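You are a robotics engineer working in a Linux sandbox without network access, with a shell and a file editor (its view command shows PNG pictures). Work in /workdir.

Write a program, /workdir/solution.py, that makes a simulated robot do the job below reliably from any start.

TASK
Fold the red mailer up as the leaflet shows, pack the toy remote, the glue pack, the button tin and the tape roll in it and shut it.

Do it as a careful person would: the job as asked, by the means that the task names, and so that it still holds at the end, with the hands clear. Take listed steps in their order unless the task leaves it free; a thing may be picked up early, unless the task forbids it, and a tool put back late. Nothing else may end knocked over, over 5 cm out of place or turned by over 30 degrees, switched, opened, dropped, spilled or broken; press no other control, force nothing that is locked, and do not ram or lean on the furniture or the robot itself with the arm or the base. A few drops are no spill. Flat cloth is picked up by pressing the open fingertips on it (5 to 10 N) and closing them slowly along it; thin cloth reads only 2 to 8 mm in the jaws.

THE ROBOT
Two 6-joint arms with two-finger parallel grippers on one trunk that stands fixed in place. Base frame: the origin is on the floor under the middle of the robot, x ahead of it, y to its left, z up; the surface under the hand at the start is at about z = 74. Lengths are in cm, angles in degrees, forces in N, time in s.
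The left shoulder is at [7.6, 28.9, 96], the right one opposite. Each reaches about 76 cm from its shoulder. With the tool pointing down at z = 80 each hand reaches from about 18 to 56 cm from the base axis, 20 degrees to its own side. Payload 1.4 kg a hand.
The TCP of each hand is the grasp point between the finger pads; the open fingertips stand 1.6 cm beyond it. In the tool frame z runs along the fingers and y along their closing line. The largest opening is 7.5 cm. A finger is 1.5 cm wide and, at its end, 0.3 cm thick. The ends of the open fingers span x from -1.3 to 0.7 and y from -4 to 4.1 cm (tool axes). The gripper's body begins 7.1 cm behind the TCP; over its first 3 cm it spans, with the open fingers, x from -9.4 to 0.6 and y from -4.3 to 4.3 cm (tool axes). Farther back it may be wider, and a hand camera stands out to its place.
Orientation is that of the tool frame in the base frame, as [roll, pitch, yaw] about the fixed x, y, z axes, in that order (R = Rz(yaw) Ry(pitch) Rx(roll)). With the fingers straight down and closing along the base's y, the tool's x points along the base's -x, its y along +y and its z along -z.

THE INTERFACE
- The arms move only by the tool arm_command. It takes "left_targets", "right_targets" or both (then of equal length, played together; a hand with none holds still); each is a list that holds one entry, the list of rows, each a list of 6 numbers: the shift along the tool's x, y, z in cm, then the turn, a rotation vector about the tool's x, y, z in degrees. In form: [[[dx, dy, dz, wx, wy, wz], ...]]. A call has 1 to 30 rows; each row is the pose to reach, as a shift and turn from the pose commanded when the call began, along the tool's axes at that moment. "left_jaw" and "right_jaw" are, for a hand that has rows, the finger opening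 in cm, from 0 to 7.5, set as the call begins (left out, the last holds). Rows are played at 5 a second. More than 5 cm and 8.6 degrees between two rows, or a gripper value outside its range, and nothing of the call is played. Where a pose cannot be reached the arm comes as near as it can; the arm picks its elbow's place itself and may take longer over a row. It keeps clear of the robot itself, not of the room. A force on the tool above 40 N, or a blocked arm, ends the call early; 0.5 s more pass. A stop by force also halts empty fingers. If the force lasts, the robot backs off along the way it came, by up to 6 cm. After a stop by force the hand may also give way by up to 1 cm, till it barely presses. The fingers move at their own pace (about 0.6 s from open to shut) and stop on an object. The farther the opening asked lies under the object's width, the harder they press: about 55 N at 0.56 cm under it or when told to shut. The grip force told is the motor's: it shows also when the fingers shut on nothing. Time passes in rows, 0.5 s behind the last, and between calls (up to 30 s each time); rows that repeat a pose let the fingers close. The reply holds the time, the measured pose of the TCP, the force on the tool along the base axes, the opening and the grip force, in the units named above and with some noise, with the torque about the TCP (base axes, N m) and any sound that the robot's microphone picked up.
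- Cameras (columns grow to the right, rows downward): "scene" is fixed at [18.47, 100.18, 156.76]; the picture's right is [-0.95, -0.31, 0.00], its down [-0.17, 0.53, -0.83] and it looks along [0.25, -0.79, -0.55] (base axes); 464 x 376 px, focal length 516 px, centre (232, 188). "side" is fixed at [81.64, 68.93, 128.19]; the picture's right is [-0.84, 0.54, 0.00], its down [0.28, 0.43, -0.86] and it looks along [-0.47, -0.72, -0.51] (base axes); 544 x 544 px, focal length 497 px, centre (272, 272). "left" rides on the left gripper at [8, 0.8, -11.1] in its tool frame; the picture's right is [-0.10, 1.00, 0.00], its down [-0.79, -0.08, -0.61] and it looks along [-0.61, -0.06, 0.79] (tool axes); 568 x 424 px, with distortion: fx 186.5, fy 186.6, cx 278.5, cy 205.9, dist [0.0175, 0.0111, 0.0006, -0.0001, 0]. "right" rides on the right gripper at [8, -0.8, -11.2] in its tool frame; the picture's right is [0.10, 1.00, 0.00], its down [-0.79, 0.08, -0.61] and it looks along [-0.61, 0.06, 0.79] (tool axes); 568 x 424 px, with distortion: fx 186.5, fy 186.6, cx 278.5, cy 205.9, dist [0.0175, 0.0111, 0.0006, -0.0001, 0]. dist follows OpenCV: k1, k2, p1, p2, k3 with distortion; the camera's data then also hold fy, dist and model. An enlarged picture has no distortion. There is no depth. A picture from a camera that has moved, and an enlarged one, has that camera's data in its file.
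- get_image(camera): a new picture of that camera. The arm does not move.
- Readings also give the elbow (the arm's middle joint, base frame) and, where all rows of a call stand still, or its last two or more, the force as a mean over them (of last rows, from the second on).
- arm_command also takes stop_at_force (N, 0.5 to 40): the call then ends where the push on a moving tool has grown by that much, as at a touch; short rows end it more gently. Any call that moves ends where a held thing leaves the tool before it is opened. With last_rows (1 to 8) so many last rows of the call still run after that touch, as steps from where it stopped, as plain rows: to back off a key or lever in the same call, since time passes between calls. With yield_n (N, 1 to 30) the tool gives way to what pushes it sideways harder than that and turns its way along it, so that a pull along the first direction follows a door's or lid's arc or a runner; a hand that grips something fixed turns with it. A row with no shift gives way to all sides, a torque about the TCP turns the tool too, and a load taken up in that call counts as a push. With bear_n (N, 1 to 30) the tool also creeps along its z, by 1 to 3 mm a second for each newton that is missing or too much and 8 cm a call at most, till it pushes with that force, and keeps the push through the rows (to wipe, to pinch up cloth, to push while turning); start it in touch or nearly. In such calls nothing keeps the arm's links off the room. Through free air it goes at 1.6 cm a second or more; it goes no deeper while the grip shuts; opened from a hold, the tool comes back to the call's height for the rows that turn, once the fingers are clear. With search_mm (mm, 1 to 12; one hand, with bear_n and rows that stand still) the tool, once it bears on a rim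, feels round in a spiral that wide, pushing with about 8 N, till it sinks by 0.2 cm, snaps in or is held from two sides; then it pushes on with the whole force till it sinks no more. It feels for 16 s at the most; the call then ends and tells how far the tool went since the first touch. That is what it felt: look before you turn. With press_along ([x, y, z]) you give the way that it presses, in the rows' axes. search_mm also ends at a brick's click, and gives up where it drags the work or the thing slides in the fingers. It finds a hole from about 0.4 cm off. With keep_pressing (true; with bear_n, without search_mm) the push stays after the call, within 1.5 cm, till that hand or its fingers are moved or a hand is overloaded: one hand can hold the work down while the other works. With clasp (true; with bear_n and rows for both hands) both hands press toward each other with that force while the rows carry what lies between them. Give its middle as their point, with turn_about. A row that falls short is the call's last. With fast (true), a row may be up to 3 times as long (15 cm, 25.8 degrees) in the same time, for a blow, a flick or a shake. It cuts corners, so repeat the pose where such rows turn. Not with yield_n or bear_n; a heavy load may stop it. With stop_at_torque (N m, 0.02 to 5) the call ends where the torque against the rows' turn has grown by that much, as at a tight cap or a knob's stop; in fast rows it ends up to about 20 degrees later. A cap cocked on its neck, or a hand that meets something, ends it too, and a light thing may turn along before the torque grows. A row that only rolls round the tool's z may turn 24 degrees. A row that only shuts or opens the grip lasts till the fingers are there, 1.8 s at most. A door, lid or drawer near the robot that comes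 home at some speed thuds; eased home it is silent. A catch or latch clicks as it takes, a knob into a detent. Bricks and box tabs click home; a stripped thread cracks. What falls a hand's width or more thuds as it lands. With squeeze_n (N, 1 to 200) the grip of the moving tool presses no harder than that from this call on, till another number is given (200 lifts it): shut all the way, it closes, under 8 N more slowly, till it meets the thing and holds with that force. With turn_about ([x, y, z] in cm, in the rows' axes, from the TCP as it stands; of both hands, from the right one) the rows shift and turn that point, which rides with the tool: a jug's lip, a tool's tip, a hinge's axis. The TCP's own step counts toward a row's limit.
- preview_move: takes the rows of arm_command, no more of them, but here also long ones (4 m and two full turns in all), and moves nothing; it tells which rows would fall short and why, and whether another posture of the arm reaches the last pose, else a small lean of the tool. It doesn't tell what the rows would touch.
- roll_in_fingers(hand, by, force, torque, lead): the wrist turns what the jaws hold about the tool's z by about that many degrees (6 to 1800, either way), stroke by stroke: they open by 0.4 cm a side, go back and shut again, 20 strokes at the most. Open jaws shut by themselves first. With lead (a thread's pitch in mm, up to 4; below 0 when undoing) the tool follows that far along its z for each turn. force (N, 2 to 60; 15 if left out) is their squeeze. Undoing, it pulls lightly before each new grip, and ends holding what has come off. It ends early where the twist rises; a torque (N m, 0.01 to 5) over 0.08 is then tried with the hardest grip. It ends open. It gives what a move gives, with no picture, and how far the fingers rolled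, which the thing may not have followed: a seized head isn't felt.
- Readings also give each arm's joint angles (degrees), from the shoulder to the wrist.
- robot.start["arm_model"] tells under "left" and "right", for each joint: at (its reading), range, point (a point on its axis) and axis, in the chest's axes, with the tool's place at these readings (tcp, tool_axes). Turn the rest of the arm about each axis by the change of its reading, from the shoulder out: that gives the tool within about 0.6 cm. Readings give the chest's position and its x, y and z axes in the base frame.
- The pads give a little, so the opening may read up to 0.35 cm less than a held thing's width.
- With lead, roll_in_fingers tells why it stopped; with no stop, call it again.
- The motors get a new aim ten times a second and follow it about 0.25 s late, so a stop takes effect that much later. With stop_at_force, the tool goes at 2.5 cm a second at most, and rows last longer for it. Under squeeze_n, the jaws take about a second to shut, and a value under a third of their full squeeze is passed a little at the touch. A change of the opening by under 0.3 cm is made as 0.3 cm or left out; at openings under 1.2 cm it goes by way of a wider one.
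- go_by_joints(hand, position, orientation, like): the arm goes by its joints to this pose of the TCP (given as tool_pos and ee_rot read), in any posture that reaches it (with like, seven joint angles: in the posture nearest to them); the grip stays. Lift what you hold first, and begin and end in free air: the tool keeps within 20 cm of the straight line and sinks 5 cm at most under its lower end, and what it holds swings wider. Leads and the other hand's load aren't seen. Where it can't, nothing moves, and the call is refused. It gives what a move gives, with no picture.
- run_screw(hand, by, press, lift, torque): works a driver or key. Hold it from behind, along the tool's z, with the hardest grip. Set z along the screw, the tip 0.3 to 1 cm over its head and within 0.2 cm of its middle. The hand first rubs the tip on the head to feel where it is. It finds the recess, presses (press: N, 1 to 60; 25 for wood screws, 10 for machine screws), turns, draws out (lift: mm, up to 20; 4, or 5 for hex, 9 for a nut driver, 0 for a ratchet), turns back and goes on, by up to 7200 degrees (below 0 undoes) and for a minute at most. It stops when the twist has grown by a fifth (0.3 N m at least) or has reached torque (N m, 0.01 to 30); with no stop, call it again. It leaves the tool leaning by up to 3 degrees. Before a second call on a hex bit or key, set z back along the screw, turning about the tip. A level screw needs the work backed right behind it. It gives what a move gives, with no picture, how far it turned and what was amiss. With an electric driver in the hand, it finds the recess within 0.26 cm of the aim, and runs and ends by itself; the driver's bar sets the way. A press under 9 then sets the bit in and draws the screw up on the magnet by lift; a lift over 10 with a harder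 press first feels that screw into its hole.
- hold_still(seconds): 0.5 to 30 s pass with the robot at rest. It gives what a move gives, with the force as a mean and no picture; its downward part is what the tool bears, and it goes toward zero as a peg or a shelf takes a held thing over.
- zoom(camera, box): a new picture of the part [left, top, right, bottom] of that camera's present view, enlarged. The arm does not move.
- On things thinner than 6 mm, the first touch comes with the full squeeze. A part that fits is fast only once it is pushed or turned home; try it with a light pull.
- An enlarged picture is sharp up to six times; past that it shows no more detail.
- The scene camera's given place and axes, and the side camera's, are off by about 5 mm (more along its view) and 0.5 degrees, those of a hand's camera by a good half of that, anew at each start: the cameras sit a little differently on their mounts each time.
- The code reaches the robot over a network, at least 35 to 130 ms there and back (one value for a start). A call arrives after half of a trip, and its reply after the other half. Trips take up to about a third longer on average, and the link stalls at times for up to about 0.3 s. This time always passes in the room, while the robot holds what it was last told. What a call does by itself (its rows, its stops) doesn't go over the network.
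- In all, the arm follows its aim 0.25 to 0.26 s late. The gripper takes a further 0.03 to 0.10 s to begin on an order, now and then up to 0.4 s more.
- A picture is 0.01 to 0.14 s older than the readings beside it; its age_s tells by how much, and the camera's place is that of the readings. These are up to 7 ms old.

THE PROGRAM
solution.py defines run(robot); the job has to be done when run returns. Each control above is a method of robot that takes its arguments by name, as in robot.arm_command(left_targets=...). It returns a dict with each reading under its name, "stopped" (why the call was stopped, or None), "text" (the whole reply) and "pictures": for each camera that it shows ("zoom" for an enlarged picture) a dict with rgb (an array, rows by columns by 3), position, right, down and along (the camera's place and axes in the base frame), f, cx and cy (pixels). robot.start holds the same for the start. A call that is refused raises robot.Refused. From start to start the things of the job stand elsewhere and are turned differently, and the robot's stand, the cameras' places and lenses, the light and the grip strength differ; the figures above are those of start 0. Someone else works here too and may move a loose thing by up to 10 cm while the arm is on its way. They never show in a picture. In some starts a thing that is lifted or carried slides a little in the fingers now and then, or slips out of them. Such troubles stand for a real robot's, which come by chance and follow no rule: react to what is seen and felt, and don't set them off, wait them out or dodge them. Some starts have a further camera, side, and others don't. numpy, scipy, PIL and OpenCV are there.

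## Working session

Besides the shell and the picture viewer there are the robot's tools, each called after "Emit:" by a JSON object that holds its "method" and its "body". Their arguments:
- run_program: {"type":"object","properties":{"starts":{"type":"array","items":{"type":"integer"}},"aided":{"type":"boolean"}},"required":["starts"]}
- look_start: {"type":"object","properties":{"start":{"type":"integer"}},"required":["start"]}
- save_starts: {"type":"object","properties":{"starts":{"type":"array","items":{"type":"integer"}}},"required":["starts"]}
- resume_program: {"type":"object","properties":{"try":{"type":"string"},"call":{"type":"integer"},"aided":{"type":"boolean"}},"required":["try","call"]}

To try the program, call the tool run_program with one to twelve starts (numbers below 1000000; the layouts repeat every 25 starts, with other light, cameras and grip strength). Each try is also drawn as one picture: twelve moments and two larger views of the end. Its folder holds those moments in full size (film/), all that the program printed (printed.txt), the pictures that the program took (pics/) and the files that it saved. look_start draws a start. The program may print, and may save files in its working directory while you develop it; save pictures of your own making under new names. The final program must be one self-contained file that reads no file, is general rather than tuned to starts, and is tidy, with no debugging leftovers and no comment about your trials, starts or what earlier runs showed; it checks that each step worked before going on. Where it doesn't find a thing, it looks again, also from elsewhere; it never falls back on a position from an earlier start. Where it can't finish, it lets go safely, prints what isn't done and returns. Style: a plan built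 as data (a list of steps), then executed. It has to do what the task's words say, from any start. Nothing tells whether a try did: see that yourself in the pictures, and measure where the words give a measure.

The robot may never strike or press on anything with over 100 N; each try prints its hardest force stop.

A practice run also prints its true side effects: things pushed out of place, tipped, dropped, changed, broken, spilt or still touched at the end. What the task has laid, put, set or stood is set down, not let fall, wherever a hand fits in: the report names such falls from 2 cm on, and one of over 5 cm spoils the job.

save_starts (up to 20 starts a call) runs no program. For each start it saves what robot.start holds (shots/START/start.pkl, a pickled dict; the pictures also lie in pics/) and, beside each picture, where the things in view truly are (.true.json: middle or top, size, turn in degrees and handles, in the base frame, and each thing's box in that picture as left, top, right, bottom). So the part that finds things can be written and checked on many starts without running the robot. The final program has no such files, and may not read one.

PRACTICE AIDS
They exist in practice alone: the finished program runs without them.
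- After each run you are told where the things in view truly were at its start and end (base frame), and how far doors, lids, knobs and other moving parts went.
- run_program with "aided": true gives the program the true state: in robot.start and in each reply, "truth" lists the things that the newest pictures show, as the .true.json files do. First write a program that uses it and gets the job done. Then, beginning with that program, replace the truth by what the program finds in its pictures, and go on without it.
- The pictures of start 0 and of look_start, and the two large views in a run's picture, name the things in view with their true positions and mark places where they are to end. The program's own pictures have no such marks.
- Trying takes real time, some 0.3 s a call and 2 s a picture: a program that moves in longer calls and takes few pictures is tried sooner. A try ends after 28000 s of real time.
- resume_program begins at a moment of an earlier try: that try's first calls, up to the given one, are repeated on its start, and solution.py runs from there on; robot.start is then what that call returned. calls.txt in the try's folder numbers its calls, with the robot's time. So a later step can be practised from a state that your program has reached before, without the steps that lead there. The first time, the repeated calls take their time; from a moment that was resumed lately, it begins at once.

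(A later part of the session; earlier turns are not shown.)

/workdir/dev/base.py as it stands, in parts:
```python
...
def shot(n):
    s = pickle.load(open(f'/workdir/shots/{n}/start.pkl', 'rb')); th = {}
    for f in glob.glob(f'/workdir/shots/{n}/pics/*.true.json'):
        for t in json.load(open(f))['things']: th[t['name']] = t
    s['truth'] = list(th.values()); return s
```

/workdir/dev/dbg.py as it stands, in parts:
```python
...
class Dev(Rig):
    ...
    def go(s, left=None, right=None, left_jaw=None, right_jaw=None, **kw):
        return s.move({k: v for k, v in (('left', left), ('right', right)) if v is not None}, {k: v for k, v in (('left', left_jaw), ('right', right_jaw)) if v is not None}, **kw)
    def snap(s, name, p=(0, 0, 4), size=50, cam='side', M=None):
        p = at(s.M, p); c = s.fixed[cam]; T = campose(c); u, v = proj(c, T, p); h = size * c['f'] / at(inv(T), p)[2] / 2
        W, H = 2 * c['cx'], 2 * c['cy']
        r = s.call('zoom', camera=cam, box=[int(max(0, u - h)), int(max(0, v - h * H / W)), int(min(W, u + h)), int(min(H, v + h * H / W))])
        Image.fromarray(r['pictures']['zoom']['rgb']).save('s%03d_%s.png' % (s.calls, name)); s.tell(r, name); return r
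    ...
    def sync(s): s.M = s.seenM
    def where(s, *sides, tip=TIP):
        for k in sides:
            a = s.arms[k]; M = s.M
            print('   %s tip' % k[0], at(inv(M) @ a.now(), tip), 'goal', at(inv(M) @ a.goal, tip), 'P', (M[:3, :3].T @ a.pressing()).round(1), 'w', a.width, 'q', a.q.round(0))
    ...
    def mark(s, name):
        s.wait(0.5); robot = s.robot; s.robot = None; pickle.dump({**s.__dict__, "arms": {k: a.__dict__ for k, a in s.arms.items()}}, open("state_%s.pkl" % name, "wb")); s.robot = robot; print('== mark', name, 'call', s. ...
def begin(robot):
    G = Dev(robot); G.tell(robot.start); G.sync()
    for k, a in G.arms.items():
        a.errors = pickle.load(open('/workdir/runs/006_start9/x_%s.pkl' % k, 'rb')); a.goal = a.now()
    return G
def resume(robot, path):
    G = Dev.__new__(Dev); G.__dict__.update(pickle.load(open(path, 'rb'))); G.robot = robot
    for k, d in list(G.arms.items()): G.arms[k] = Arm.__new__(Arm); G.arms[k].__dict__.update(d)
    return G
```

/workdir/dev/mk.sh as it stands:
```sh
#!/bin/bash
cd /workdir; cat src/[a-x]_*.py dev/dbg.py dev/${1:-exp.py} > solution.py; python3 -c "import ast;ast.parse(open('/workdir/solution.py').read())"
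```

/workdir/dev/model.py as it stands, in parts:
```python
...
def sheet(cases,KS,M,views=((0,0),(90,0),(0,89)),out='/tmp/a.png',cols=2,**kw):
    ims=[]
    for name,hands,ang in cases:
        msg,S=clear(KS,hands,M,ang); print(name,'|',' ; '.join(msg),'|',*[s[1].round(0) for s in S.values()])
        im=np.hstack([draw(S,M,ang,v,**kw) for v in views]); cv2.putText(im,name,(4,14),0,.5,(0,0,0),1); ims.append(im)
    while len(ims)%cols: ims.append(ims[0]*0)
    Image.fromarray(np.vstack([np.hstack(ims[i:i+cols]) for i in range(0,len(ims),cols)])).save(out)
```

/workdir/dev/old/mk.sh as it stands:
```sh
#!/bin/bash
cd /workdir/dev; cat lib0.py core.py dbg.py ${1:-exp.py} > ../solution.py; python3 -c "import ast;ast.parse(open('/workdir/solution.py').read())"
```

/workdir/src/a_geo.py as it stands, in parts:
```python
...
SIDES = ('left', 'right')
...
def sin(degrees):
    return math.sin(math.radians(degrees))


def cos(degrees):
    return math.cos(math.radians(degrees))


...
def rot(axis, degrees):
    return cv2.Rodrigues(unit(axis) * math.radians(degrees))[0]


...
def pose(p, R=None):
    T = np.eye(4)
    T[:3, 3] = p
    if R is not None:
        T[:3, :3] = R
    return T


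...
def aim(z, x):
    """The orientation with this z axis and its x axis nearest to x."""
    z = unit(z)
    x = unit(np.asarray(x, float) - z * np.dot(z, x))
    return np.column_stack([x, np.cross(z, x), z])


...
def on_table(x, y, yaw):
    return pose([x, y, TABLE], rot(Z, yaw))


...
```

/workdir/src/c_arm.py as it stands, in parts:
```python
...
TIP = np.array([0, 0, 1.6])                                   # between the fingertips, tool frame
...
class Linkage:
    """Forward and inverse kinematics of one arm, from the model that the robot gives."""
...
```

```bash
cd /workdir; cat dev/model.py dev/plan.py dev/base.py dev/dry.py; cat dev/calfit.py dev/calmodel.py; ls start0/pics; cat shots/9/pics/000_scene.true.json | head -c 5000
```

```text
# dev only: clearance model and viewer
from scipy.spatial import cKDTree
from PIL import Image
def _box(x0,x1,y0,y1,z0,z1,s=0.8):
    g=[np.linspace(a,b,max(2,int(abs(b-a)/s)+1)) for a,b in ((x0,x1),(y0,y1),(z0,z1))]
    P=np.stack(np.meshgrid(*g,indexing='ij'),-1); m=np.ones(P.shape[:3],bool); m[1:-1,1:-1,1:-1]=False; return P[m]
def _cyl(a,b,r,s=1.2):
    a,b=np.array(a,float),np.array(b,float); d=unit(b-a); e=unit(np.cross(d,[.3,.5,.81])); f=np.cross(d,e)
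    t=np.linspace(0,1,max(2,int(np.linalg.norm(b-a)/s)+1)); an=np.linspace(0,2*np.pi,max(6,int(6.28*r/s)),endpoint=False)
    ring=np.outer(np.cos(an),e)+np.outer(np.sin(an),f)
    return np.vstack([(a+np.outer(t,b-a))[:,None]+r*ring[None]][0].reshape(-1,3).tolist()+[*(a+r*.5*ring),*(b+r*.5*ring),a,b])
_F=[]
for t in np.arange(0,7.31,0.3):
    xl=np.interp(t,[0,0.4,3.7,5.2,6.1,7.3],[-0.7,-1.1,-4.0,-6.2,-9.3,-9.3]); xr=np.interp(t,[0,7.3],[0.6,1.0]); th=np.interp(t,[0,2,3,5,6,7.3],[0.27,0.55,0.8,1.6,2.2,2.3])
    for x in np.linspace(xl,xr,max(3,int((xr-xl)/0.4)+1)): _F+=[(x,0,1.6-t),(x,th,1.6-t)]
_F=np.array(_F); _B=_box(-9.2,0.8,-4.4,4.4,-5.8,-8.2); _W=np.vstack([_cyl((-4.4,0,-8),(-4.4,0,-19.7),2.9),_box(-9.3,-7,-1.4,1.4,-8,-10.8)])
_C=np.vstack([_box(7.3,10,-1.9,1.9,-10.6,-13.4),_cyl((-1.5,0,-12.8),(7.5,0,-12),0.5)])
def parts(K,T,jaw):
    q,m=K.inverse(T); F,p,a=K.forward(q); W=at(F,K.wrist); o=a[4]*np.sign(a[4]@(W-p[4]))
    return {'f+':at(F,_F+[0,jaw/2,0]),'f-':at(F,_F*[1,-1,1]-[0,jaw/2,0]),'body':at(F,_B),'wrist':at(F,_W),'cam':at(F,_C),
      'motor':_cyl(W+3*o,W+8.8*o,3.0),'j4':_cyl(p[3]-3.5*a[3],p[3]+3.5*a[3],3.2),'fore':_cyl(p[3],p[2]+unit(np.cross(p[3]-p[2],a[2]))*5,2.6,2),'upper':_cyl(p[1],p[2],3.5,3)},q,m
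def panel_dist(P,poses):
    out={}
    for n,T in poses.items():
        q=at(inv(T),P); o=PANELS[n][3]; lo,hi=o.min(0),o.max(0)
        near=(np.abs(q[:,2]-.15)<3)&(q[:,0]>lo[0]-3)&(q[:,0]<hi[0]+3)&(q[:,1]>lo[1]-3)&(q[:,1]<hi[1]+3)
        if not near.any(): continue
        q=q[near]; h=cv2.convexHull(o.astype(np.float32))[:,0].astype(float); e=np.roll(h,-1,0)-h; nn=np.stack([e[:,1],-e[:,0]],1)/np.linalg.norm(e,axis=1)[:,None]
        d=np.maximum(0,((q[:,None,:2]-h[None])*nn[None]).sum(-1).max(1)); out[n]=float(np.hypot(d,np.maximum(0,np.abs(q[:,2]-.15)-.15)).min())
    return out
def clear(KS,hands,M,ang,lim=1.0):
    S={k:parts(KS[k],*v) for k,v in hands.items()}; poses=panel_poses(M,ang); msg=[]
    for k,(pp,q,m) in S.items():
        if m<4: msg.append('%s LIMIT %.0f %s'%(k[0],m,q.round(0)))
        for n,P in pp.items():
            if n in('upper',): continue
            if n[0]!='f' or n=='fore':
                if P[:,2].min()<TABLE+1.2: msg.append('%s.%s/table %.1f'%(k[0],n,P[:,2].min()-TABLE))
            for pn,d in panel_dist(P,poses).items():
                if d<lim: msg.append('%s.%s/%s %.1f'%(k[0],n,pn.replace('right ','R').replace('left ','L'),d))
    if len(S)==2:
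        best=min((cKDTree(P).query(Q)[0].min(),a,b) for a,P in S['left'][0].items() for b,Q in S['right'][0].items())
        if best[0]<5: msg.append('ARMS %.1f %s-%s'%best)
    return msg,S
def draw(S,M,ang,view,size=330,scale=6.,mid=(0,0,9)):
    az,el=view; d=M[:3,:3]@np.array([sin(az)*cos(el),-cos(az)*cos(el),sin(el)]); r=M[:3,:3]@np.array([cos(az),sin(az),0]); u=np.cross(d,r); c=at(M,mid)
    px=lambda P: (np.stack([(P-c)@r,-(P-c)@u],1)*scale+size/2).astype(np.int32)
    im=np.full((size,size,3),255,np.uint8); items=[]
    for n,T in panel_poses(M,ang).items():
        P=at(T,np.c_[PANELS[n][3],np.full(len(PANELS[n][3]),.15)]); items.append(((P.mean(0)-c)@d-(30 if n=='floor' and el>5 else 0),px(P),(230,90,90)))
    for k,(pp,q,m) in S.items():
        for n,P in pp.items(): items.append(((P.mean(0)-c)@d,cv2.convexHull(px(P))[:,0],(90,170,90) if k=='left' else (90,120,220)))
    for _,P,col in sorted(items,key=lambda t:t[0]):
        o=im.copy(); cv2.fillPoly(o,[P],col); im=cv2.addWeighted(o,.55,im,.45,0); cv2.polylines(im,[P],True,(0,0,0),1,cv2.LINE_AA)
    return im
def sheet(cases,KS,M,views=((0,0),(90,0),(0,89)),out='/tmp/a.png',cols=2,**kw):
    ims=[]
    for name,hands,ang in cases:
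        msg,S=clear(KS,hands,M,ang); print(name,'|',' ; '.join(msg),'|',*[s[1].round(0) for s in S.values()])
        im=np.hstack([draw(S,M,ang,v,**kw) for v in views]); cv2.putText(im,name,(4,14),0,.5,(0,0,0),1); ims.append(im)
    while len(ims)%cols: ims.append(ims[0]*0)
    Image.fromarray(np.vstack([np.hstack(ims[i:i+cols]) for i in range(0,len(ims),cols)])).save(out)
exec(open('/workdir/dev/base.py').read()); exec(open('/workdir/dev/model.py').read())
KS={k:Linkage(shot(9),k) for k in SIDES}
M=on_table(42.2,4.6,-92)
def T(p,z,x,tip=TIP):
    R=aim(z,x); return M@pose(np.array(p,float)-R@np.array(tip),R)
import sys, pickle, json, glob, os
for _f in sorted(glob.glob('/workdir/src/[a-x]_*.py')): exec(compile(open(_f).read(), _f, 'exec'))
np.set_printoptions(precision=2, suppress=True, linewidth=200)
def shot(n):
    s = pickle.load(open(f'/workdir/shots/{n}/start.pkl', 'rb')); th = {}
    for f in glob.glob(f'/workdir/shots/{n}/pics/*.true.json'):
        for t in json.load(open(f))['things']: th[t['name']] = t
    s['truth'] = list(th.values()); return s
exec(open('/workdir/dev/base.py').read()); exec(open('/workdir/dev/model.py').read())
class Fake:
    class Refused(Exception): pass
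    def __init__(s, n):
        s.start = shot(n); s.K = {k: Linkage(s.start, k) for k in SIDES}; s.G = None
        s.T = {k: read_pose(s.start, k) for k in s.K}; s.jaw = {k: 7.5 for k in s.K}; s.t = 0; s.n = 0
    def reply(s):
        r = dict(stopped=None, text='t: 0', t=s.t, pictures={}, truth=[])
        for k in s.K:
            q = s.K[k].inverse(s.T[k])[0]; F = s.K[k].forward(q)[0]; r[k + '_tool_pos'] = F[:3, 3]; r[k + '_ee_rot'] = Rotation.from_matrix(F[:3, :3]).as_euler('xyz', degrees=True)
            r[k + '_joint angles'] = np.insert(q, 2, 0); r[k + '_force'] = [0, 0, 0]; r[k + '_moment'] = [0, 0, 0]; r[k + '_gripper_width'] = s.jaw[k]; r[k + '_finger_force'] = 0
        return r
    def arm_command(s, **kw):
        s.n += 1; T0 = dict(s.T); N = max(len(kw[k + '_targets'][0]) for k in s.K if k + '_targets' in kw); worst = (9,)
        for i in range(N):
            for k in s.K:
                if k + '_targets' in kw: s.T[k] = T0[k] @ nudge(kw[k + '_targets'][0][i]); s.jaw[k] = kw.get(k + '_jaw', s.jaw[k])
            if i % 3 == 0 or i == N - 1:
                S = {k: parts(s.K[k], s.T[k], s.jaw[k])[0] for k in s.K}; A, B = (np.vstack([P[::3] for P in S[k].values()]) for k in SIDES)
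                worst = min(worst, (cKDTree(A).query(B, distance_upper_bound=9)[0].min(), i))
        if worst[0] < 4: print('  ARMS call', s.n, 'gap %.1f row %d' % worst)
        return s.reply()
    def hold_still(s, **kw): s.n += 1; return s.reply()
    def zoom(s, **kw): s.n += 1; return dict(pictures={'zoom': {'rgb': np.zeros((8, 8, 3), np.uint8)}}, truth=[])
    def get_image(s, camera): s.n += 1; return dict(pictures={camera: s.start['pictures'][camera]}, truth=[])
if __name__ == '__main__':
    os.makedirs('/tmp/dry', exist_ok=True); os.chdir('/tmp/dry')
    g = {'DRY': True}; exec(open('/workdir/solution.py').read(), g); F = Fake(int(sys.argv[1]))
    old = g['resume']
    def res(robot, path):
        G = old(robot, path); F.n = G.calls
        for k, a in G.arms.items(): F.T[k] = a.told.copy(); F.jaw[k] = a.jaw
        return G
    g['resume'] = res; g['run'](F)
from rect import *
from scipy.optimize import least_squares
import sys
HALF=[(0,-10.1),(0.55,-10.25),(0.92,-10.6),(1.06,-11.15),(10.48,-11.15),(10.48,-11.0),(12.9,-10.8),(15.35,-9.4),(15.35,-5.95),(15.05,-5.55),None,(15.3,-5.5),(16.6,-5.5),(16.6,-5.13),(22.7,-4.8),(22.7,-3.9),None,(22.7,-1.6),(22.7,1.6),None,(22.7,3.9),(22.7,4.8),(16.6,5.13),(16.6,5.5),(15.3,5.5),None,(15.05,5.55),(15.35,5.95),(15.35,9.4),(12.9,10.8),(10.48,11.0),None,(10.6,11.5),(11.6,12.1),(12.6,13.05),(13.6,14.35),(14.5,15.8),(14.5,19.2),(9.68,20.85),(9.68,21.6),(9.2,21.6),(9.2,24.7),(8.95,25.7),(8.2,26.48),(7.2,26.75),(0,26.75)]
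def samples(step=0.5):
    P=[];N=[];I=[]
    for i,(a,b) in enumerate(zip(HALF,HALF[1:])):
        if a is None or b is None: continue
        a=np.array(a);b=np.array(b);L=np.linalg.norm(b-a)
        if L<0.9: continue
        n=max(1,int((L-0.4)/step)); d=(b-a)/L
        for t in (np.arange(n)+.5)/n:
            p=a+d*(0.2+t*(L-0.4))
            for s in (1,-1): P.append([s*p[0],p[1],0.3]);N.append([s*d[1],-d[0],0]);I.append(i)
    return np.array(P),np.array(N),np.array(I)
def redness(rgb):
    f=rgb.astype(np.float32); return f[...,0]-1.5*f[...,1]+0.5*f[...,2]
def redmask(rgb):
    f=cv2.GaussianBlur(rgb,(0,0),1).astype(np.float32); return redness(f)>0.33*f[...,0]+3
def delta(x): return pose(x[:3],cv2.Rodrigues(np.radians(x[3:6]))[0])
def edges(c,T,P,N,rng,red,rel):
    a=proj(c,T,P); tg=proj(c,T,P+0.05*np.cross([0,0,1],N))-a; tg/=np.linalg.norm(tg,axis=1,keepdims=True)
    n=np.stack([tg[:,1],-tg[:,0]],1); n*=np.sign(np.sum(n*(proj(c,T,P+0.05*N)-a),1))[:,None]
    s=np.arange(-rng-4,rng+4.01,0.5); px=(a[:,None]+s[None,:,None]*n[:,None]-0.5).astype(np.float32)
    v=cv2.remap(red,px[...,0],px[...,1],cv2.INTER_LINEAR,borderValue=np.nan); w=cv2.remap(rel,px[...,0],px[...,1],cv2.INTER_LINEAR,borderValue=np.nan)
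    g=v[:,6:-10]-v[:,10:-6]; ins=w[:,2:-14]; out=w[:,14:-2]; ss=s[8:-8]
    sc=np.nan_to_num(g*((ins>0.35)&(out<0.3)))*np.exp(-0.5*(ss/rng)**2)
    k=np.clip(sc.argmax(1),1,len(ss)-2); i=np.arange(len(P)); ok=(sc[i,k]>8)&(at(inv(T),P)[:,2]>2)
    d=np.nan_to_num(0.5*(g[i,k-1]-g[i,k+1])/np.minimum(g[i,k-1]-2*g[i,k]+g[i,k+1],-1e-3)).clip(-1,1)
    return ok,a+(ss[k]+0.5*d)[:,None]*n,n
def fit(c,M,tool):
    P,N,I=samples(); P=at(M,P); N=N@M[:3,:3].T
    f=cv2.GaussianBlur(c['rgb'].astype(np.float32),(0,0),0.7); red=redness(f); rel=red/(f[...,0]+10)
    C=inv(tool)@campose(c); x=np.zeros(6)
    mask=redmask(c['rgb']); edge=cv2.Canny(mask.astype(np.uint8)*255,50,150)>0; D=cv2.distanceTransform((~edge).astype(np.uint8),cv2.DIST_L2,3)
    best=1e9
    for rx in np.arange(-6,6.1,2):
        for ry in np.arange(-6,6.1,2):
            for rz in (-4,0,4):
                y=np.array([0,0,0,rx,ry,rz]); a=proj(c,tool@delta(y)@C,P[::2]).clip(-5,1000).astype(np.float32)
                e=np.minimum(cv2.remap(D,a[:,None,0],a[:,None,1],cv2.INTER_LINEAR,borderValue=6),8).mean()
                if e<best: best,x=e,y
    for rng in (14,10,7,5,3,3):
        ok,e,n=edges(c,tool@delta(x)@C,P,N,rng,red,rel)
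        res=lambda x: np.r_[np.sum((proj(c,tool@delta(x)@C,P[ok])-e[ok])*n[ok],1),x[:3]*rng/6,x[3:]*rng/40]
        x=least_squares(res,x,loss='cauchy',f_scale=rng/6).x
    r=res(x)[:-6]
    return tool@delta(x),tool@delta(x)@C,ok,r,I
if __name__=='__main__':
    d=pickle.load(open(sys.argv[1]+'/cal.pkl','rb'))
    th={t['name']:t for t in d['start']['truth']}
    a=np.array(th['red mailer right inner wall']['centre'])-th['red mailer left inner wall']['centre'] if 'red mailer left inner wall' in th and 'red mailer right inner wall' in th else None
    yaw=np.degrees(np.arctan2(a[1],a[0])) if a is not None else th['red mailer']['yaw']
    M=pose([*th['red mailer']['centre'][:2],74.0],rot([0,0,1],yaw)); out=[]; ims=[]; RES={}
    for L in d['log']:
        s=L['side']; c=L['r']['pictures'][s]; rd=read_pose(L['ra'],s)
        C0=inv(read_pose(d['start'],s))@campose(d['start']['pictures'][s]); tool=campose(c)@inv(C0)
        T,C,ok,r,I=fit(c,M,tool); q=np.array(L['ra'][s+'_joint angles'])[[0,1,3,4,5,6]]
        print(s[0],q,'cmd',tool[:3,3]-L['cmd'][:3,3],'true',T[:3,3]-tool[:3,3],rotvec(T[:3,:3]@tool[:3,:3].T),(np.abs(r)<1).sum(),'%.2f'%np.median(np.abs(r)))
        out.append(dict(side=s,q=q,tool=tool,T=T,cmd=L['cmd'],n=(np.abs(r)<1).sum(),F=L['ra'][s+'_force']))
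        P,N,_=samples(); im=c['rgb'].copy()
        for p,o in zip(proj(c,C,at(M,P)),ok): cv2.circle(im,(int(np.clip(p[0],-9,999)),int(np.clip(p[1],-9,999))),1,(0,255,0) if o else (0,0,255),-1)
        ims.append(im)
        sc=np.linalg.norm(proj(c,C,at(M,P+0.05*N))-proj(c,C,at(M,P)),axis=1)[ok]/0.05
        for i,rr,k in zip(I[ok],r,sc):
            if abs(rr)<2: RES.setdefault(i,[]).append(-rr/k)
    print({int(i):round(float(np.median(v)),2) for i,v in sorted(RES.items())})
    pickle.dump(dict(out=out,start=d['start']),open(sys.argv[1]+'/calfit.pkl','wb'))
    Image.fromarray(np.vstack([np.hstack(ims[i:i+9:3]) for i in (0,22)])).save('/tmp/a.png')
from calfit import *
d=pickle.load(open(sys.argv[1]+'/calfit.pkl','rb'))
for side in ('right','left'):
    K=Kin(d['start'],side); D=[o for o in d['out'] if o['side']==side and o['n']>=111]
    def lev(q):
        F,p,a=K.fk(q); m=[(0.5*(p[1]+p[2]),1.2,1),(0.5*(p[2]+p[3]),0.9,2),(p[4],0.8,3),(at(F,[-4.4,0,-9]),0.7,5)]
        return np.array([sum(w*9.8*np.cross(c-p[j],[0,0,-1])@a[j]/100 for c,w,l in m if l>=j) for j in range(6)])
    print('fk vs read',np.abs([K.fk(o['q'])[0][:3,3]-o['tool'][:3,3] for o in D]).max(0))
    for name,mask in (('off',[1]*6+[0]*6+[0]*6+[0]*6),('off+mount',[1]*6+[0]*6+[1]*6+[0]*6),('off+flex+mount',[1]*6+[1]*6+[1]*6+[0]*6),('all',[1]*24)):
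        mask=np.array(mask)
        def pred(x,o):
            x=x*mask; q=o['q']; T=K.fk(q+x[:6]+x[6:12]*lev(q))[0]@inv(K.fk(q)[0])@o['tool']
            return pose([42,0,74])@delta(x[18:24])@pose([-42,0,-74])@T@delta(x[12:18])
        def res(x,pr=1):
            r=[]
            for o in D:
                T=pred(x,o); r.append(np.r_[T[:3,3]-o['T'][:3,3],0.25*rotvec(T[:3,:3]@o['T'][:3,:3].T)])
            return np.r_[np.ravel(r),x*0.02]
        s=least_squares(res,np.zeros(24),loss='soft_l1',f_scale=0.1); r=res(s.x)[:-24].reshape(-1,6); r[:,3:]*=4
        print(side,name,'rms',r.std(0),'\n   off',s.x[:6],'flex',s.x[6:12],'mount',s.x[12:18],'base',s.x[18:])
    print('torque',lev(D[0]['q']))
    for o in D[:0]: print(o['q'],K.ik(o['cmd'],o['q'])[0]-o['q'])
    print('joint lag', np.abs([K.ik(o['cmd'],o['q'])[0]-o['q'] for o in D]).mean(0), np.mean([K.ik(o['cmd'],o['q'])[0]-o['q'] for o in D],0))
    pickle.dump(s.x,open(sys.argv[1]+'/x_%s.pkl'%side,'wb'))
000_left.json
000_left.png
000_right.json
000_right.png
000_scene.json
000_scene.png
000_side.json
000_side.png
{"time_s": 0.0, "things": [{"name": "red mailer", "centre": [42.2, 4.6, 74.1], "size": [21.6, 10.8, 0.3], "yaw": -92.0, "tilt": 0, "foot_top_z": [74.0, 74.3], "box": [172, 192, 254, 253]}, {"name": "toy remote", "centre": [46.3, 36.3, 75.7], "size": [14.0, 4.0, 1.8], "yaw": -5.0, "tilt": 0, "foot_top_z": [74.8, 76.6], "box": [289, 256, 329, 309]}, {"name": "red mailer inside", "top": [42.6, 4.6, 74.3], "size": [17.2, 8.1], "yaw": -92.0}, {"name": "glue pack", "centre": [49.2, -38.2, 75.8], "size": [5.8, 2.6, 2.0], "yaw": -130.0, "tilt": 0, "foot_top_z": [74.8, 76.8], "box": [78, 167, 91, 186]}, {"name": "button tin", "centre": [39.8, -32.4, 75.8], "size": [3.9, 3.9, 2.0], "yaw": -122.0, "tilt": 0, "foot_top_z":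 [74.8, 76.8], "box": [111, 157, 125, 170]}, {"name": "tape roll", "centre": [33.4, 37.8, 75.7], "size": [4.1, 4.1, 1.9], "yaw": 83.0, "tilt": 0, "foot_top_z": [74.8, 76.7], "box": [325, 237, 342, 254]}, {"name": "red mailer right front ear", "centre": [33.6, -8.0, 74.1], "handles": [[34.0, -9.8, 74.1]], "moves": "turns", "axis": [-1.0, 0.03, 0.0], "pivot": [33.5, -5.6, 74.1], "now": -0.0, "shut_open": [90.0, 0.0], "box": [182, 177, 204, 192]}, {"name": "red mailer right wall top", "centre": [41.7, -12.4, 74.1], "moves": "turns", "axis": [-1.0, 0.03, 0.0], "pivot": [41.7, -12.0, 74.1], "now": 0.0, "shut_open": [90.0, 0.0], "box": [155, 184, 177, 208]}, {"name": "red mailer right outer wall", "centre": [41.8, -9.2, 74.1], "moves": "turns", "axis": [-1.0, 0.03, 0.0], "pivot": [41.9, -6.2, 74.1], "now": -0.0, "shut_open": [90.0, 0.0], "box": [156, 184, 193, 218]}, {"name": "red mailer right inner wall", "centre": [41.5, -15.6, 74.1], "handles": [[41.5, -17.6, 74.1]], "moves": "turns", "axis": [-1.0, 0.03, 0.0], "pivot": [41.6, -12.7, 74.1], "now": 0.0, "shut_open": [90.0, 0.0], "box": [141, 178, 175, 207]}, {"name": "red mailer left front ear", "centre": [34.5, 17.7, 74.1], "handles": [[35.0, 19.5, 74.1]], "moves": "turns", "axis": [1.0, -0.03, 0.0], "pivot": [34.2, 15.4, 74.1], "now": -0.0, "shut_open": [90.0, 0.0], "box": [254, 210, 275, 230]}, {"name": "red mailer front wall", "centre": [34.0, 4.9, 74.1], "moves": "turns", "axis": [0.03, 1.0, 0.0], "pivot": [36.8, 4.8, 74.1], "now": -0.0, "shut_open": [90.0, 0.0], "box": [194, 181, 263, 223]}, {"name": "red mailer right back ear", "centre": [50.0, -8.6, 74.1], "handles": [[49.5, -10.4, 74.1]], "moves": "turns", "axis": [-1.0, 0.03, 0.0], "pivot": [50.2, -6.2, 74.1], "now": 0.0, "shut_open": [90.0, 0.0], "box": [151, 212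, 172, 232]}, {"name": "red mailer left outer wall", "centre": [42.7, 18.3, 74.1], "moves": "turns", "axis": [1.0, -0.03, 0.0], "pivot": [42.6, 15.4, 74.1], "now": -0.0, "shut_open": [90.0, 0.0], "box": [235, 224, 272, 263]}, {"name": "red mailer left wall top", "centre": [42.8, 21.6, 74.1], "moves": "turns", "axis": [1.0, -0.03, 0.0], "pivot": [42.8, 21.2, 74.1], "now": 0.0, "shut_open": [90.0, 0.0], "box": [254, 234, 273, 263]}, {"name": "red mailer left inner wall", "centre": [42.9, 24.7, 74.1], "handles": [[43.0, 26.8, 74.1]], "moves": "turns", "axis": [1.0, -0.03, 0.0], "pivot": [42.8, 21.9, 74.1], "now": 0.0, "shut_open": [90.0, 0.0], "box": [256, 235, 291, 273]}]}
```

View /workdir/start0/pics/000_side.png

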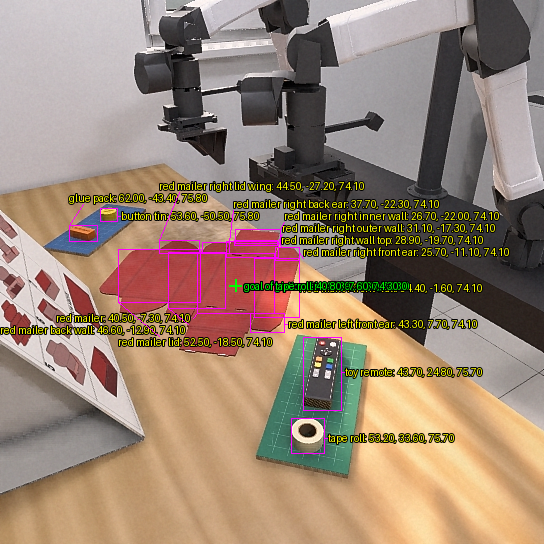

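```bash
cd /workdir; sed -i 's/o=a\[4\]\*np.sign(a\[4\]@(W-p\[4\]))/o=-a[4]*np.sign(a[4]@(W-p[4]))/' dev/model.py
cp dev/exp.py dev/old/exp018.py
cat >> dev/dbg.py <<'EOF'
def hand(M, side, point, spin=0, tilt=0, pitch=0, tip=TIP, push=None):
    """Written for the right hand, mirrored for the left."""
    m = np.array([1 if side == 'right' else -1, 1, 1])
    Q = rot(X, pitch) @ rot(Y, tilt) @ rot(Z, spin)
    R = aim(Q @ -Z * m, Q @ -Y * m)
    T = M @ pose(np.array(point, float) * m - R @ (np.array(tip, float) * (1, m[0], 1)), R)
    return T if push is None else (T, M[:3, :3] @ (np.array(push, float) * m))
EOF
cat > dev/plan.py <<'EOF'
exec(open('/workdir/dev/base.py').read()); exec(open('/workdir/dev/model.py').read()); exec(open('/workdir/dev/dbg.py').read())
KS={k:Linkage(shot(9),k) for k in SIDES}
M=on_table(42.2,4.6,-92)
H=lambda *a,**k: hand(M,*a,**k)
EOF
cat > /tmp/p.py <<'EOF'
exec(open('/workdir/dev/plan.py').read())
print(H('right',(0,0,0),0)[:3,:3], H('right',(0,0,0),90)[:3,:3], H('left',(0,0,0),0)[:3,:3])
L='left';R='right'
cases=[('nip',{L:(H(L,(6,2,.3),0,12),0),R:(H(R,(6,-11.15,0),90,0,15,(0,2,1.6)),4)},{}),
('over',{L:(H(L,(9.5,3,.3),0,15),0),R:(H(R,(7,-1.5,1),90,10,20,(0,3.75,1.6)),7.5)},{'front':170}),
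('ear',{L:(H(L,(8,0,.3),0,15),0),R:(H(R,(7.5,-4,3),90,15,0),5)},{'front':88,'right front ear':140}),
('hold',{L:(H(L,(10.5,2.9,3.3),0,0,45),0.3),R:(H(R,(10,0,2.5),0,0,40),7)},{'front':88,'back':88,'right front ear':90,'left front ear':90,'right back ear':90,'left back ear':90,'right outer':80,'right top':70,'right inner':70}),
]
sheet(cases,KS,M,size=300,scale=5.5)
EOF
python3 /tmp/p.py
```

```text
[[-1.    0.03  0.  ]
 [ 0.03  1.    0.  ]
 [ 0.    0.   -1.  ]] [[-0.03 -1.    0.  ]
 [-1.    0.03  0.  ]
 [ 0.    0.   -1.  ]] [[-1.    0.03  0.  ]
 [ 0.03  1.    0.  ]
 [ 0.    0.   -1.  ]]
nip | l.f+/floor 0.0 ; l.f-/floor 0.0 ; r.f+/front 0.0 ; r.f-/front 0.7 ; ARMS 1.9 cam-motor | [20. 53. 79. 43. 79. 19.] [ 56.  42. 101.  29. 103. -32.]
over | l.f+/floor 0.0 ; l.f+/Louter 0.9 ; l.f-/floor 0.0 ; r.f+/floor 0.5 ; r.f+/front 0.0 | [15. 53. 80. 43. 75. 13.] [ 42.  42.  97.  19.  96. -49.]
ear | l.f+/floor 0.0 ; l.f-/floor 0.0 ; r.f+/front 0.8 ; r.f-/Rfront ear 0.8 | [17. 48. 90. 38. 76. 16.] [ 40.  40.  96.  34.  79. -47.]
hold | l.f+/Lfront ear 1.0 ; l.f+/Lback ear 0.0 ; l.f+/Lwing 0.7 ; l.f-/lid 0.7 ; l.f-/Lfront ear 1.0 ; l.f-/Lback ear 0.0 ; l.f-/Lwing 0.7 ; r.f+/Rinner 0.5 | [ 26.  27. 133. -22. 107.  18.] [ 42.  33. 119.  -2. 117.  37.]
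```

View /tmp/a.png

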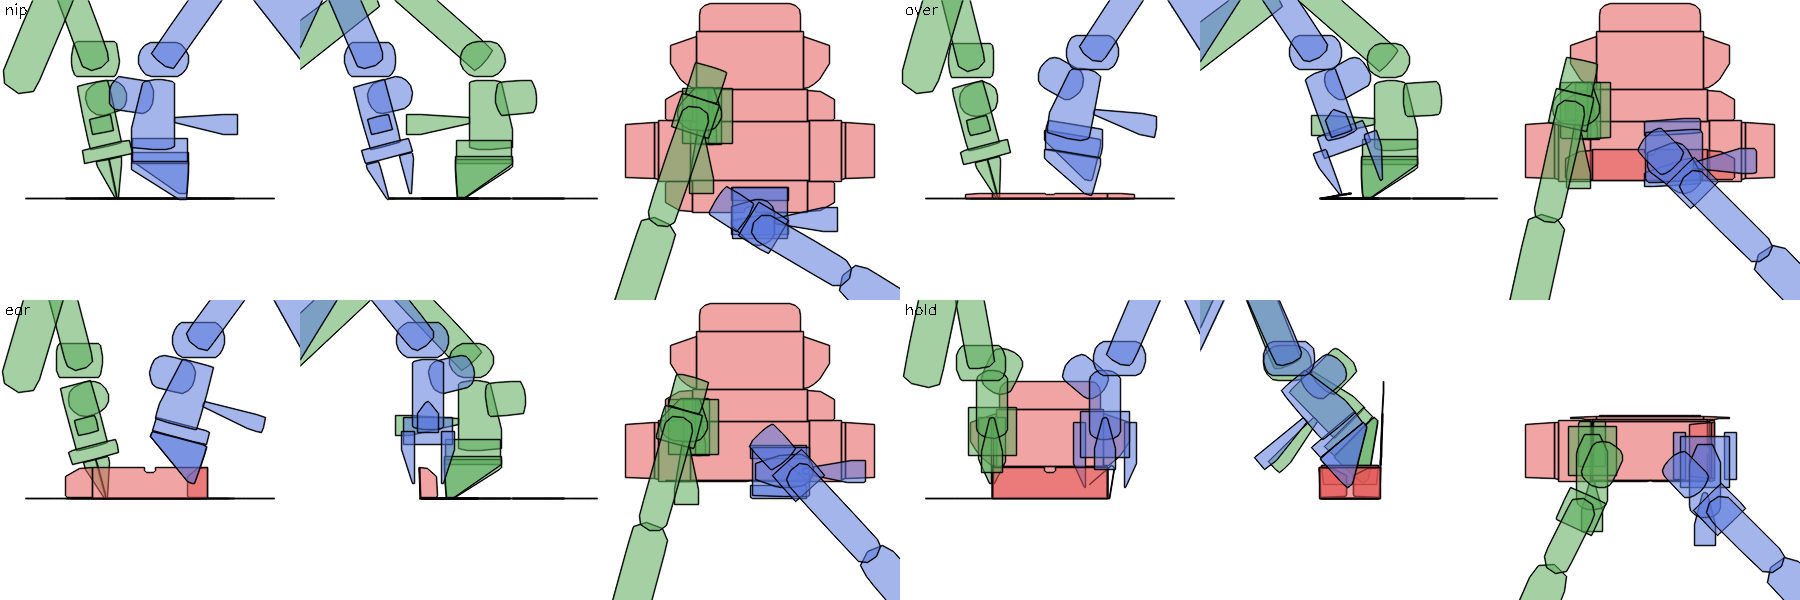

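```bash
cd /workdir; cat > dev/exp.py <<'EOF'
def run(robot):
    G = begin(robot); H = lambda *a, **k: hand(G.M, *a, **k)
    L = lambda z, f=0: H('left', (8.5, 1.5, z), 0, 15, push=(0, 0, -f))
    G.go(left=L(8), left_jaw=0); G.go(left=[L(1), L(0.3), L(0.3, 24)], step=1); G.where('left')
    jaw = 4; tip = np.array((0, jaw / 2, 1.6)); a = G.arms['right']
    see = lambda n: G.snap(n, (6, -9, 2), size=16)
    G.go(right=[H('right', (8, -13, 12), 90, 0, 15, tip)], right_jaw=jaw); G.mark('hold')
    for N, p, down, speed in ((5, 15, 2, 0.5), (8, 15, 0, 0.5), (5, 28, 0, 0.5), (8, 22, 0, 1.5)):
        print('--- N', N, 'pitch', p)
        F = lambda v, z, f=(0, 0, 0): H('right', (7, v, z), 90, 0, p, tip, f)
        A = lambda w: F(-5.4 - 5.75 * cos(w), 5.75 * sin(w), (0, N * cos(w), -N * sin(w)))
        G.go(right=[F(-13, 2)]); G.go(right=[F(-12.7, 0), F(-12.7, 0, (0, 0, -2))], step=0.5); G.where('right', tip=tip)
        G.go(right=[F(-11.15, 0, (0, 0, -2)), F(-11.15, 0, (0, N / 2, -2)), F(-11.15, 0, (0, N, -down))], step=0.5); G.where('right', tip=tip); see('push')
        for ww in ((2, 4), (6, 8), (10, 13)) if speed < 1 else ((6, 13),):
            G.go(right=[A(w) for w in ww], step=speed); G.where('right', tip=tip); see('w%d' % ww[-1])
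        G.go(right=[A(5), F(-11.5, 0.5), F(-14, 1), F(-14, 3)], step=1); see('free'); G.sync()
EOF
bash dev/mk.sh; python3 dev/dry.py 9 | grep -E "IK|ARMS|Error|Trace"
```

```text
(no output)
```

Emit:
{"method": "run_program", "body": {"starts": [9], "aided": true}}

```text
start 9: the program ran to its end; ended at 56 s after 48 calls; force stops 0; side effects: mailer is still touched; picture: runs/019_start9/film.png
truly, at the start (base frame, cm): red mailer middle [42.2, 4.6, 74.1], turned -92.0 degrees; toy remote middle [46.3, 36.3, 75.7], turned -5.0 degrees; red mailer inside top [42.6, 4.6, 74.3], turned -92.0 degrees; glue pack middle [49.2, -38.2, 75.8], turned -130.0 degrees; button tin middle [39.8, -32.4, 75.8], turned -122.0 degrees; tape roll middle [33.4, 37.8, 75.7], turned 83.0 degrees; red mailer right front ear middle [33.6, -8.0, 74.1], turned to -0.0 degrees (shut 90.0, open 0.0); red mailer right wall top middle [41.7, -12.4, 74.1], turned to 0.0 degrees (shut 90.0, open 0.0); red mailer right outer wall middle [41.8, -9.2, 74.1], turned to -0.0 degrees (shut 90.0, open 0.0); red mailer right inner wall middle [41.5, -15.6, 74.1], turned to 0.0 degrees (shut 90.0, open 0.0); red mailer left front ear middle [34.5, 17.7, 74.1], turned to -0.0 degrees (shut 90.0, open 0.0); red mailer front wall middle [34.0, 4.9, 74.1], turned to -0.0 degrees (shut 90.0, open 0.0); red mailer right back ear middle [50.0, -8.6, 74.1], turned to 0.0 degrees (shut 90.0, open 0.0); red mailer left outer wall middle [42.7, 18.3, 74.1], turned to -0.0 degrees (shut 90.0, open 0.0); red mailer left wall top middle [42.8, 21.6, 74.1], turned to 0.0 degrees (shut 90.0, open 0.0); red mailer left inner wall middle [42.9, 24.7, 74.1], turned to 0.0 degrees (shut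 90.0, open 0.0)
truly, at the end (base frame, cm): red mailer middle [42.7, 4.5, 74.1], turned -90.0 degrees; toy remote middle [46.3, 36.3, 75.7], turned -5.0 degrees; red mailer inside top [43.1, 4.5, 74.3], turned -90.0 degrees; glue pack middle [49.2, -38.2, 75.8], turned -130.0 degrees; button tin middle [39.8, -32.4, 75.8], turned -122.0 degrees; tape roll middle [33.4, 37.8, 75.7], turned 83.0 degrees; red mailer left outer wall middle [42.7, 18.3, 74.2], turned to 0.0 degrees (shut 90.0, open 0.0); red mailer left wall top middle [42.7, 21.5, 74.2], turned to -0.0 degrees (shut 90.0, open 0.0); red mailer left back ear middle [50.8, 17.4, 74.2], turned to 0.0 degrees (shut 90.0, open 0.0); red mailer right front ear middle [34.5, -8.3, 74.2], turned to 0.0 degrees (shut 90.0, open 0.0); red mailer left front ear middle [34.5, 17.4, 74.2], turned to 0.0 degrees (shut 90.0, open 0.0); red mailer front wall middle [34.4, 4.5, 74.2], turned to 0.0 degrees (shut 90.0, open 0.0); red mailer left inner wall middle [42.7, 24.7, 74.2], turned to -0.0 degrees (shut 90.0, open 0.0); red mailer back wall middle [51.0, 4.5, 74.2], turned to 0.0 degrees (shut 90.0, open 0.0); red mailer right outer wall middle [42.7, -9.2, 74.2], turned to 0.1 degrees (shut 90.0, open 0.0); red mailer left lid wing middle [59.2, 16.4, 74.2], turned to 0.0 degrees (shut 90.0, open 0.0)
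truly, parts that move: red mailer right front ear turns from 90 (shut) to 0 (open) degrees: -0 at the start, -0 to -0 on the way, 0 at the end; red mailer right wall top turns from 90 (shut) to 0 (open) degrees: 0 at the start, 0 to 0 on the way, 0 at the end; red mailer right outer wall turns from 90 (shut) to 0 (open) degrees: -0 at the start, -0 to 0.1 on the way, 0.1 at the end; red mailer right inner wall turns from 90 (shut) to 0 (open) degrees: 0 at the start, 0 to 0 on the way, 0 at the end; red mailer left front ear turns from 90 (shut) to 0 (open) degrees: -0 at the start, -0 to -0 on the way, 0 at the end; red mailer front wall turns from 90 (shut) to 0 (open) degrees: -0 at the start, -0 to -0 on the way, 0 at the end; red mailer right back ear turns from 90 (shut) to 0 (open) degrees: 0 at the start, 0 to 0 on the way, 0 at the end; red mailer left outer wall turns from 90 (shut) to 0 (open) degrees: -0 at the start, -0 to -0 on the way, 0 at the end
.  39. 104.  25. 105. -34.]
  [10 w4]  (42.4, 4.6, 74.1, -91.0, 0)
   r tip [ 6.48 -8.34  1.4 ] goal [  7.   -11.09   0.8 ] P [-0.4  0.7 -0.6] w 4.0 q [ 54.  39. 104.  25. 105. -34.]
  [12 w8]  (42.4, 4.6, 74.1, -91.0, 0)
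   r tip [ 6.39 -8.27  1.68] goal [  7.   -11.     1.29] P [ 0.1  0.1 -0.2] w 4.0 q [ 54.  38. 104.  25. 105. -34.]
  [14 w13]  (42.4, 4.6, 74.1, -91.0, 0)
  [16 free]  (42.4, 4.6, 74.1, -91.0, 0)
--- N 8 pitch 15
   r tip [  7.26 -12.99  -0.15] goal [  7.  -12.7   0. ] P [-0.1  0.2 -1.6] w 4.0 q [ 57.  38. 108.  26. 101. -32.]
   r tip [ 5.75 -6.14  1.46] goal [  7.   -11.15   0.  ] P [-0.2 -0.1  1.4] w 4.0 q [ 53.  40. 104.  20. 107. -36.]
  [20 push]  (42.6, 4.5, 74.1, -90.0, 0)
   r tip [ 5.89 -6.07  1.58] goal [  7.   -11.14   0.4 ] P [-0.2 -0.4  0.6] w 4.0 q [ 53.  39. 104.  20. 108. -36.]
  [22 w4]  (42.6, 4.5, 74.1, -90.0, 0)
   r tip [ 5.71 -5.89  2.33] goal [  7.   -11.09   0.8 ] P [-0.  -0.6  0.1] w 4.0 q [ 53.  38. 104.  20. 108. -36.]
  [24 w8]  (42.6, 4.5, 74.1, -90.0, 0)
   r tip [ 5.92 -6.01  2.41] goal [  7.   -11.     1.29] P [-0.  -0.8 -0.2] w 4.0 q [ 53.  38. 104.  21. 108. -36.]
  [26 w13]  (42.6, 4.5, 74.1, -90.0, 0)
  [28 free]  (42.6, 4.5, 74.1, -90.0, 0)
--- N 5 pitch 28
   r tip [  7.47 -12.95  -0.14] goal [  7.  -12.7  -0. ] P [-0.4 -0.  -1.4] w 4.0 q [ 61.  35. 117.  14. 112. -30.]
   r tip [ 6.37 -8.63  1.1 ] goal [  7.   -11.15  -0.  ] P [-0.1 -0.4  1.4] w 4.0 q [ 58.  36. 114.   9. 116. -34.]
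  [32 push]  (42.6, 4.5, 74.1, -90.0, 0)
   r tip [ 6.34 -8.51  1.54] goal [  7.   -11.14   0.4 ] P [-0.  -0.9  1.3] w 4.0 q [ 58.  36. 114.  10. 116. -34.]
  [34 w4]  (42.6, 4.5, 74.1, -90.0, 0)
   r tip [ 6.38 -8.54  1.77] goal [  7.   -11.09   0.8 ] P [ 0.1 -0.9  0.8] w 4.0 q [ 58.  35. 114.  10. 116. -34.]
  [36 w8]  (42.6, 4.5, 74.1, -90.0, 0)
   r tip [ 6.61 -8.66  2.08] goal [  7.   -11.     1.29] P [-0.1 -0.4 -0. ] w 4.0 q [ 58.  35. 114.  12. 116. -34.]
  [38 w13]  (42.6, 4.5, 74.1, -90.0, 0)
  [40 free]  (42.6, 4.5, 74.1, -90.0, 0)
--- N 8 pitch 22
   r tip [  7.33 -13.05  -0.11] goal [  7.  -12.7  -0. ] P [ 0.  -0.  -1.3] w 4.0 q [ 59.  36. 114.  18. 107. -32.]
   r tip [ 5.98 -6.66  1.68] goal [  7.   -11.15  -0.  ] P [-0.2 -0.2  1. ] w 4.0 q [ 55.  37. 110.  12. 113. -36.]
  [44 push]  (42.7, 4.5, 74.1, -90.0, 0)
   r tip [ 6.2  -6.73  2.81] goal [  7.   -11.     1.29] P [-0.2 -0.3 -0.8] w 4.0 q [ 55.  35. 110.  14. 113. -36.]
  [46 w13]  (42.7, 4.5, 74.1, -90.0, 0)
  [48 free]  (42.7, 4.5, 74.1, -90.0, 0)
```

```bash
cd /workdir; head -12 runs/019_start9/printed.txt; ls runs/019_start9 | head -8; ls dev/old; cat > dev/exp.py <<'EOF'
def run(robot):
    G = resume(robot, '/workdir/runs/019_start9/state_hold.pkl'); H = lambda *a, **k: hand(G.M, *a, **k)
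    jaw = 4; tip = np.array((0, jaw / 2, 1.6)); a = G.arms['right']
    def see(n): G.snap(n, (6, -9, 2), size=16); G.where('right', tip=tip)
    for N, p in ((5, 12), (9, 12)):
        print('--- N', N, 'pitch', p)
        F = lambda v, z, f=(0, 0, 0): H('right', (7, v, z), 90, 0, p, tip, f)
        A = lambda w: F(-5.4 - 5.75 * cos(w), 5.75 * sin(w), (0, N * cos(w), -N * sin(w)))
        G.go(right=[F(-13, 2)]); G.go(right=[F(-12.3, 0), F(-12.3, 0, (0, 0, -6))], step=0.5); G.where('right', tip=tip)
        G.go(right=[F(-11.15, 0, (0, 3, -6))], step=0.5); see('slide')
        G.go(right=[F(-11.15, 0, (0, N, -6))], step=0.5); see('push')
        for d in (4, 2, 0):
            G.go(right=[F(-11.15, 0, (0, N, -d))], step=0.5); see('d%d' % d)
        for ww in ((2,), (4,), (6, 8), (10, 13)):
            G.go(right=[A(w) for w in ww], step=0.5); see('w%d' % ww[-1])
        G.go(right=[A(5), F(-11.5, 0.5), F(-14, 1), F(-14, 3)], step=1); see('free'); G.sync()
EOF
bash dev/mk.sh
```

```text
  [0 ]  (42.2, 4.6, 74.1, -92.0, 0)
   l tip [-8.54  1.01  0.43] goal [-8.5  1.5  0.3] P [ -0.1   0.2 -23.8] w 0.0 q [16. 51. 85. 41. 76. 13.]
== mark hold call 4
--- N 5 pitch 15
   r tip [  7.32 -12.96  -0.16] goal [  7.  -12.7   0. ] P [-0.1 -0.2 -1. ] w 4.0 q [ 57.  38. 108.  26. 101. -31.]
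   r tip [  7.23 -11.01  -0.05] goal [  7.   -11.15   0.  ] P [-0.4  4.3  0.3] w 4.03 q [ 55.  40. 105.  26. 101. -33.]
  [8 push]  (42.4, 4.6, 74.1, -91.0, 0)
   r tip [ 6.49 -8.53  1.19] goal [  7.   -11.14   0.4 ] P [-0.6  1.3 -0.4] w 4.0 q [ 54.  39. 104.  25. 105. -34.]
  [10 w4]  (42.4, 4.6, 74.1, -91.0, 0)
   r tip [ 6.48 -8.34  1.4 ] goal [  7.   -11.09   0.8 ] P [-0.4  0.7 -0.6] w 4.0 q [ 54.  39. 104.  25. 105. -34.]
  [12 w8]  (42.4, 4.6, 74.1, -91.0, 0)
   r tip [ 6.39 -8.27  1.68] goal [  7.   -11.     1.29] P [ 0.1  0.1 -0.2] w 4.0 q [ 54.  38. 104.  25. 105. -34.]
calls.txt
film
film.png
pics
printed.txt
s008_push.png
s010_w4.png
s012_w8.png
core.py
dbg.py
dry.py
e1.py
e2.py
exp.py
exp018.py
kp.py
mk.sh
```

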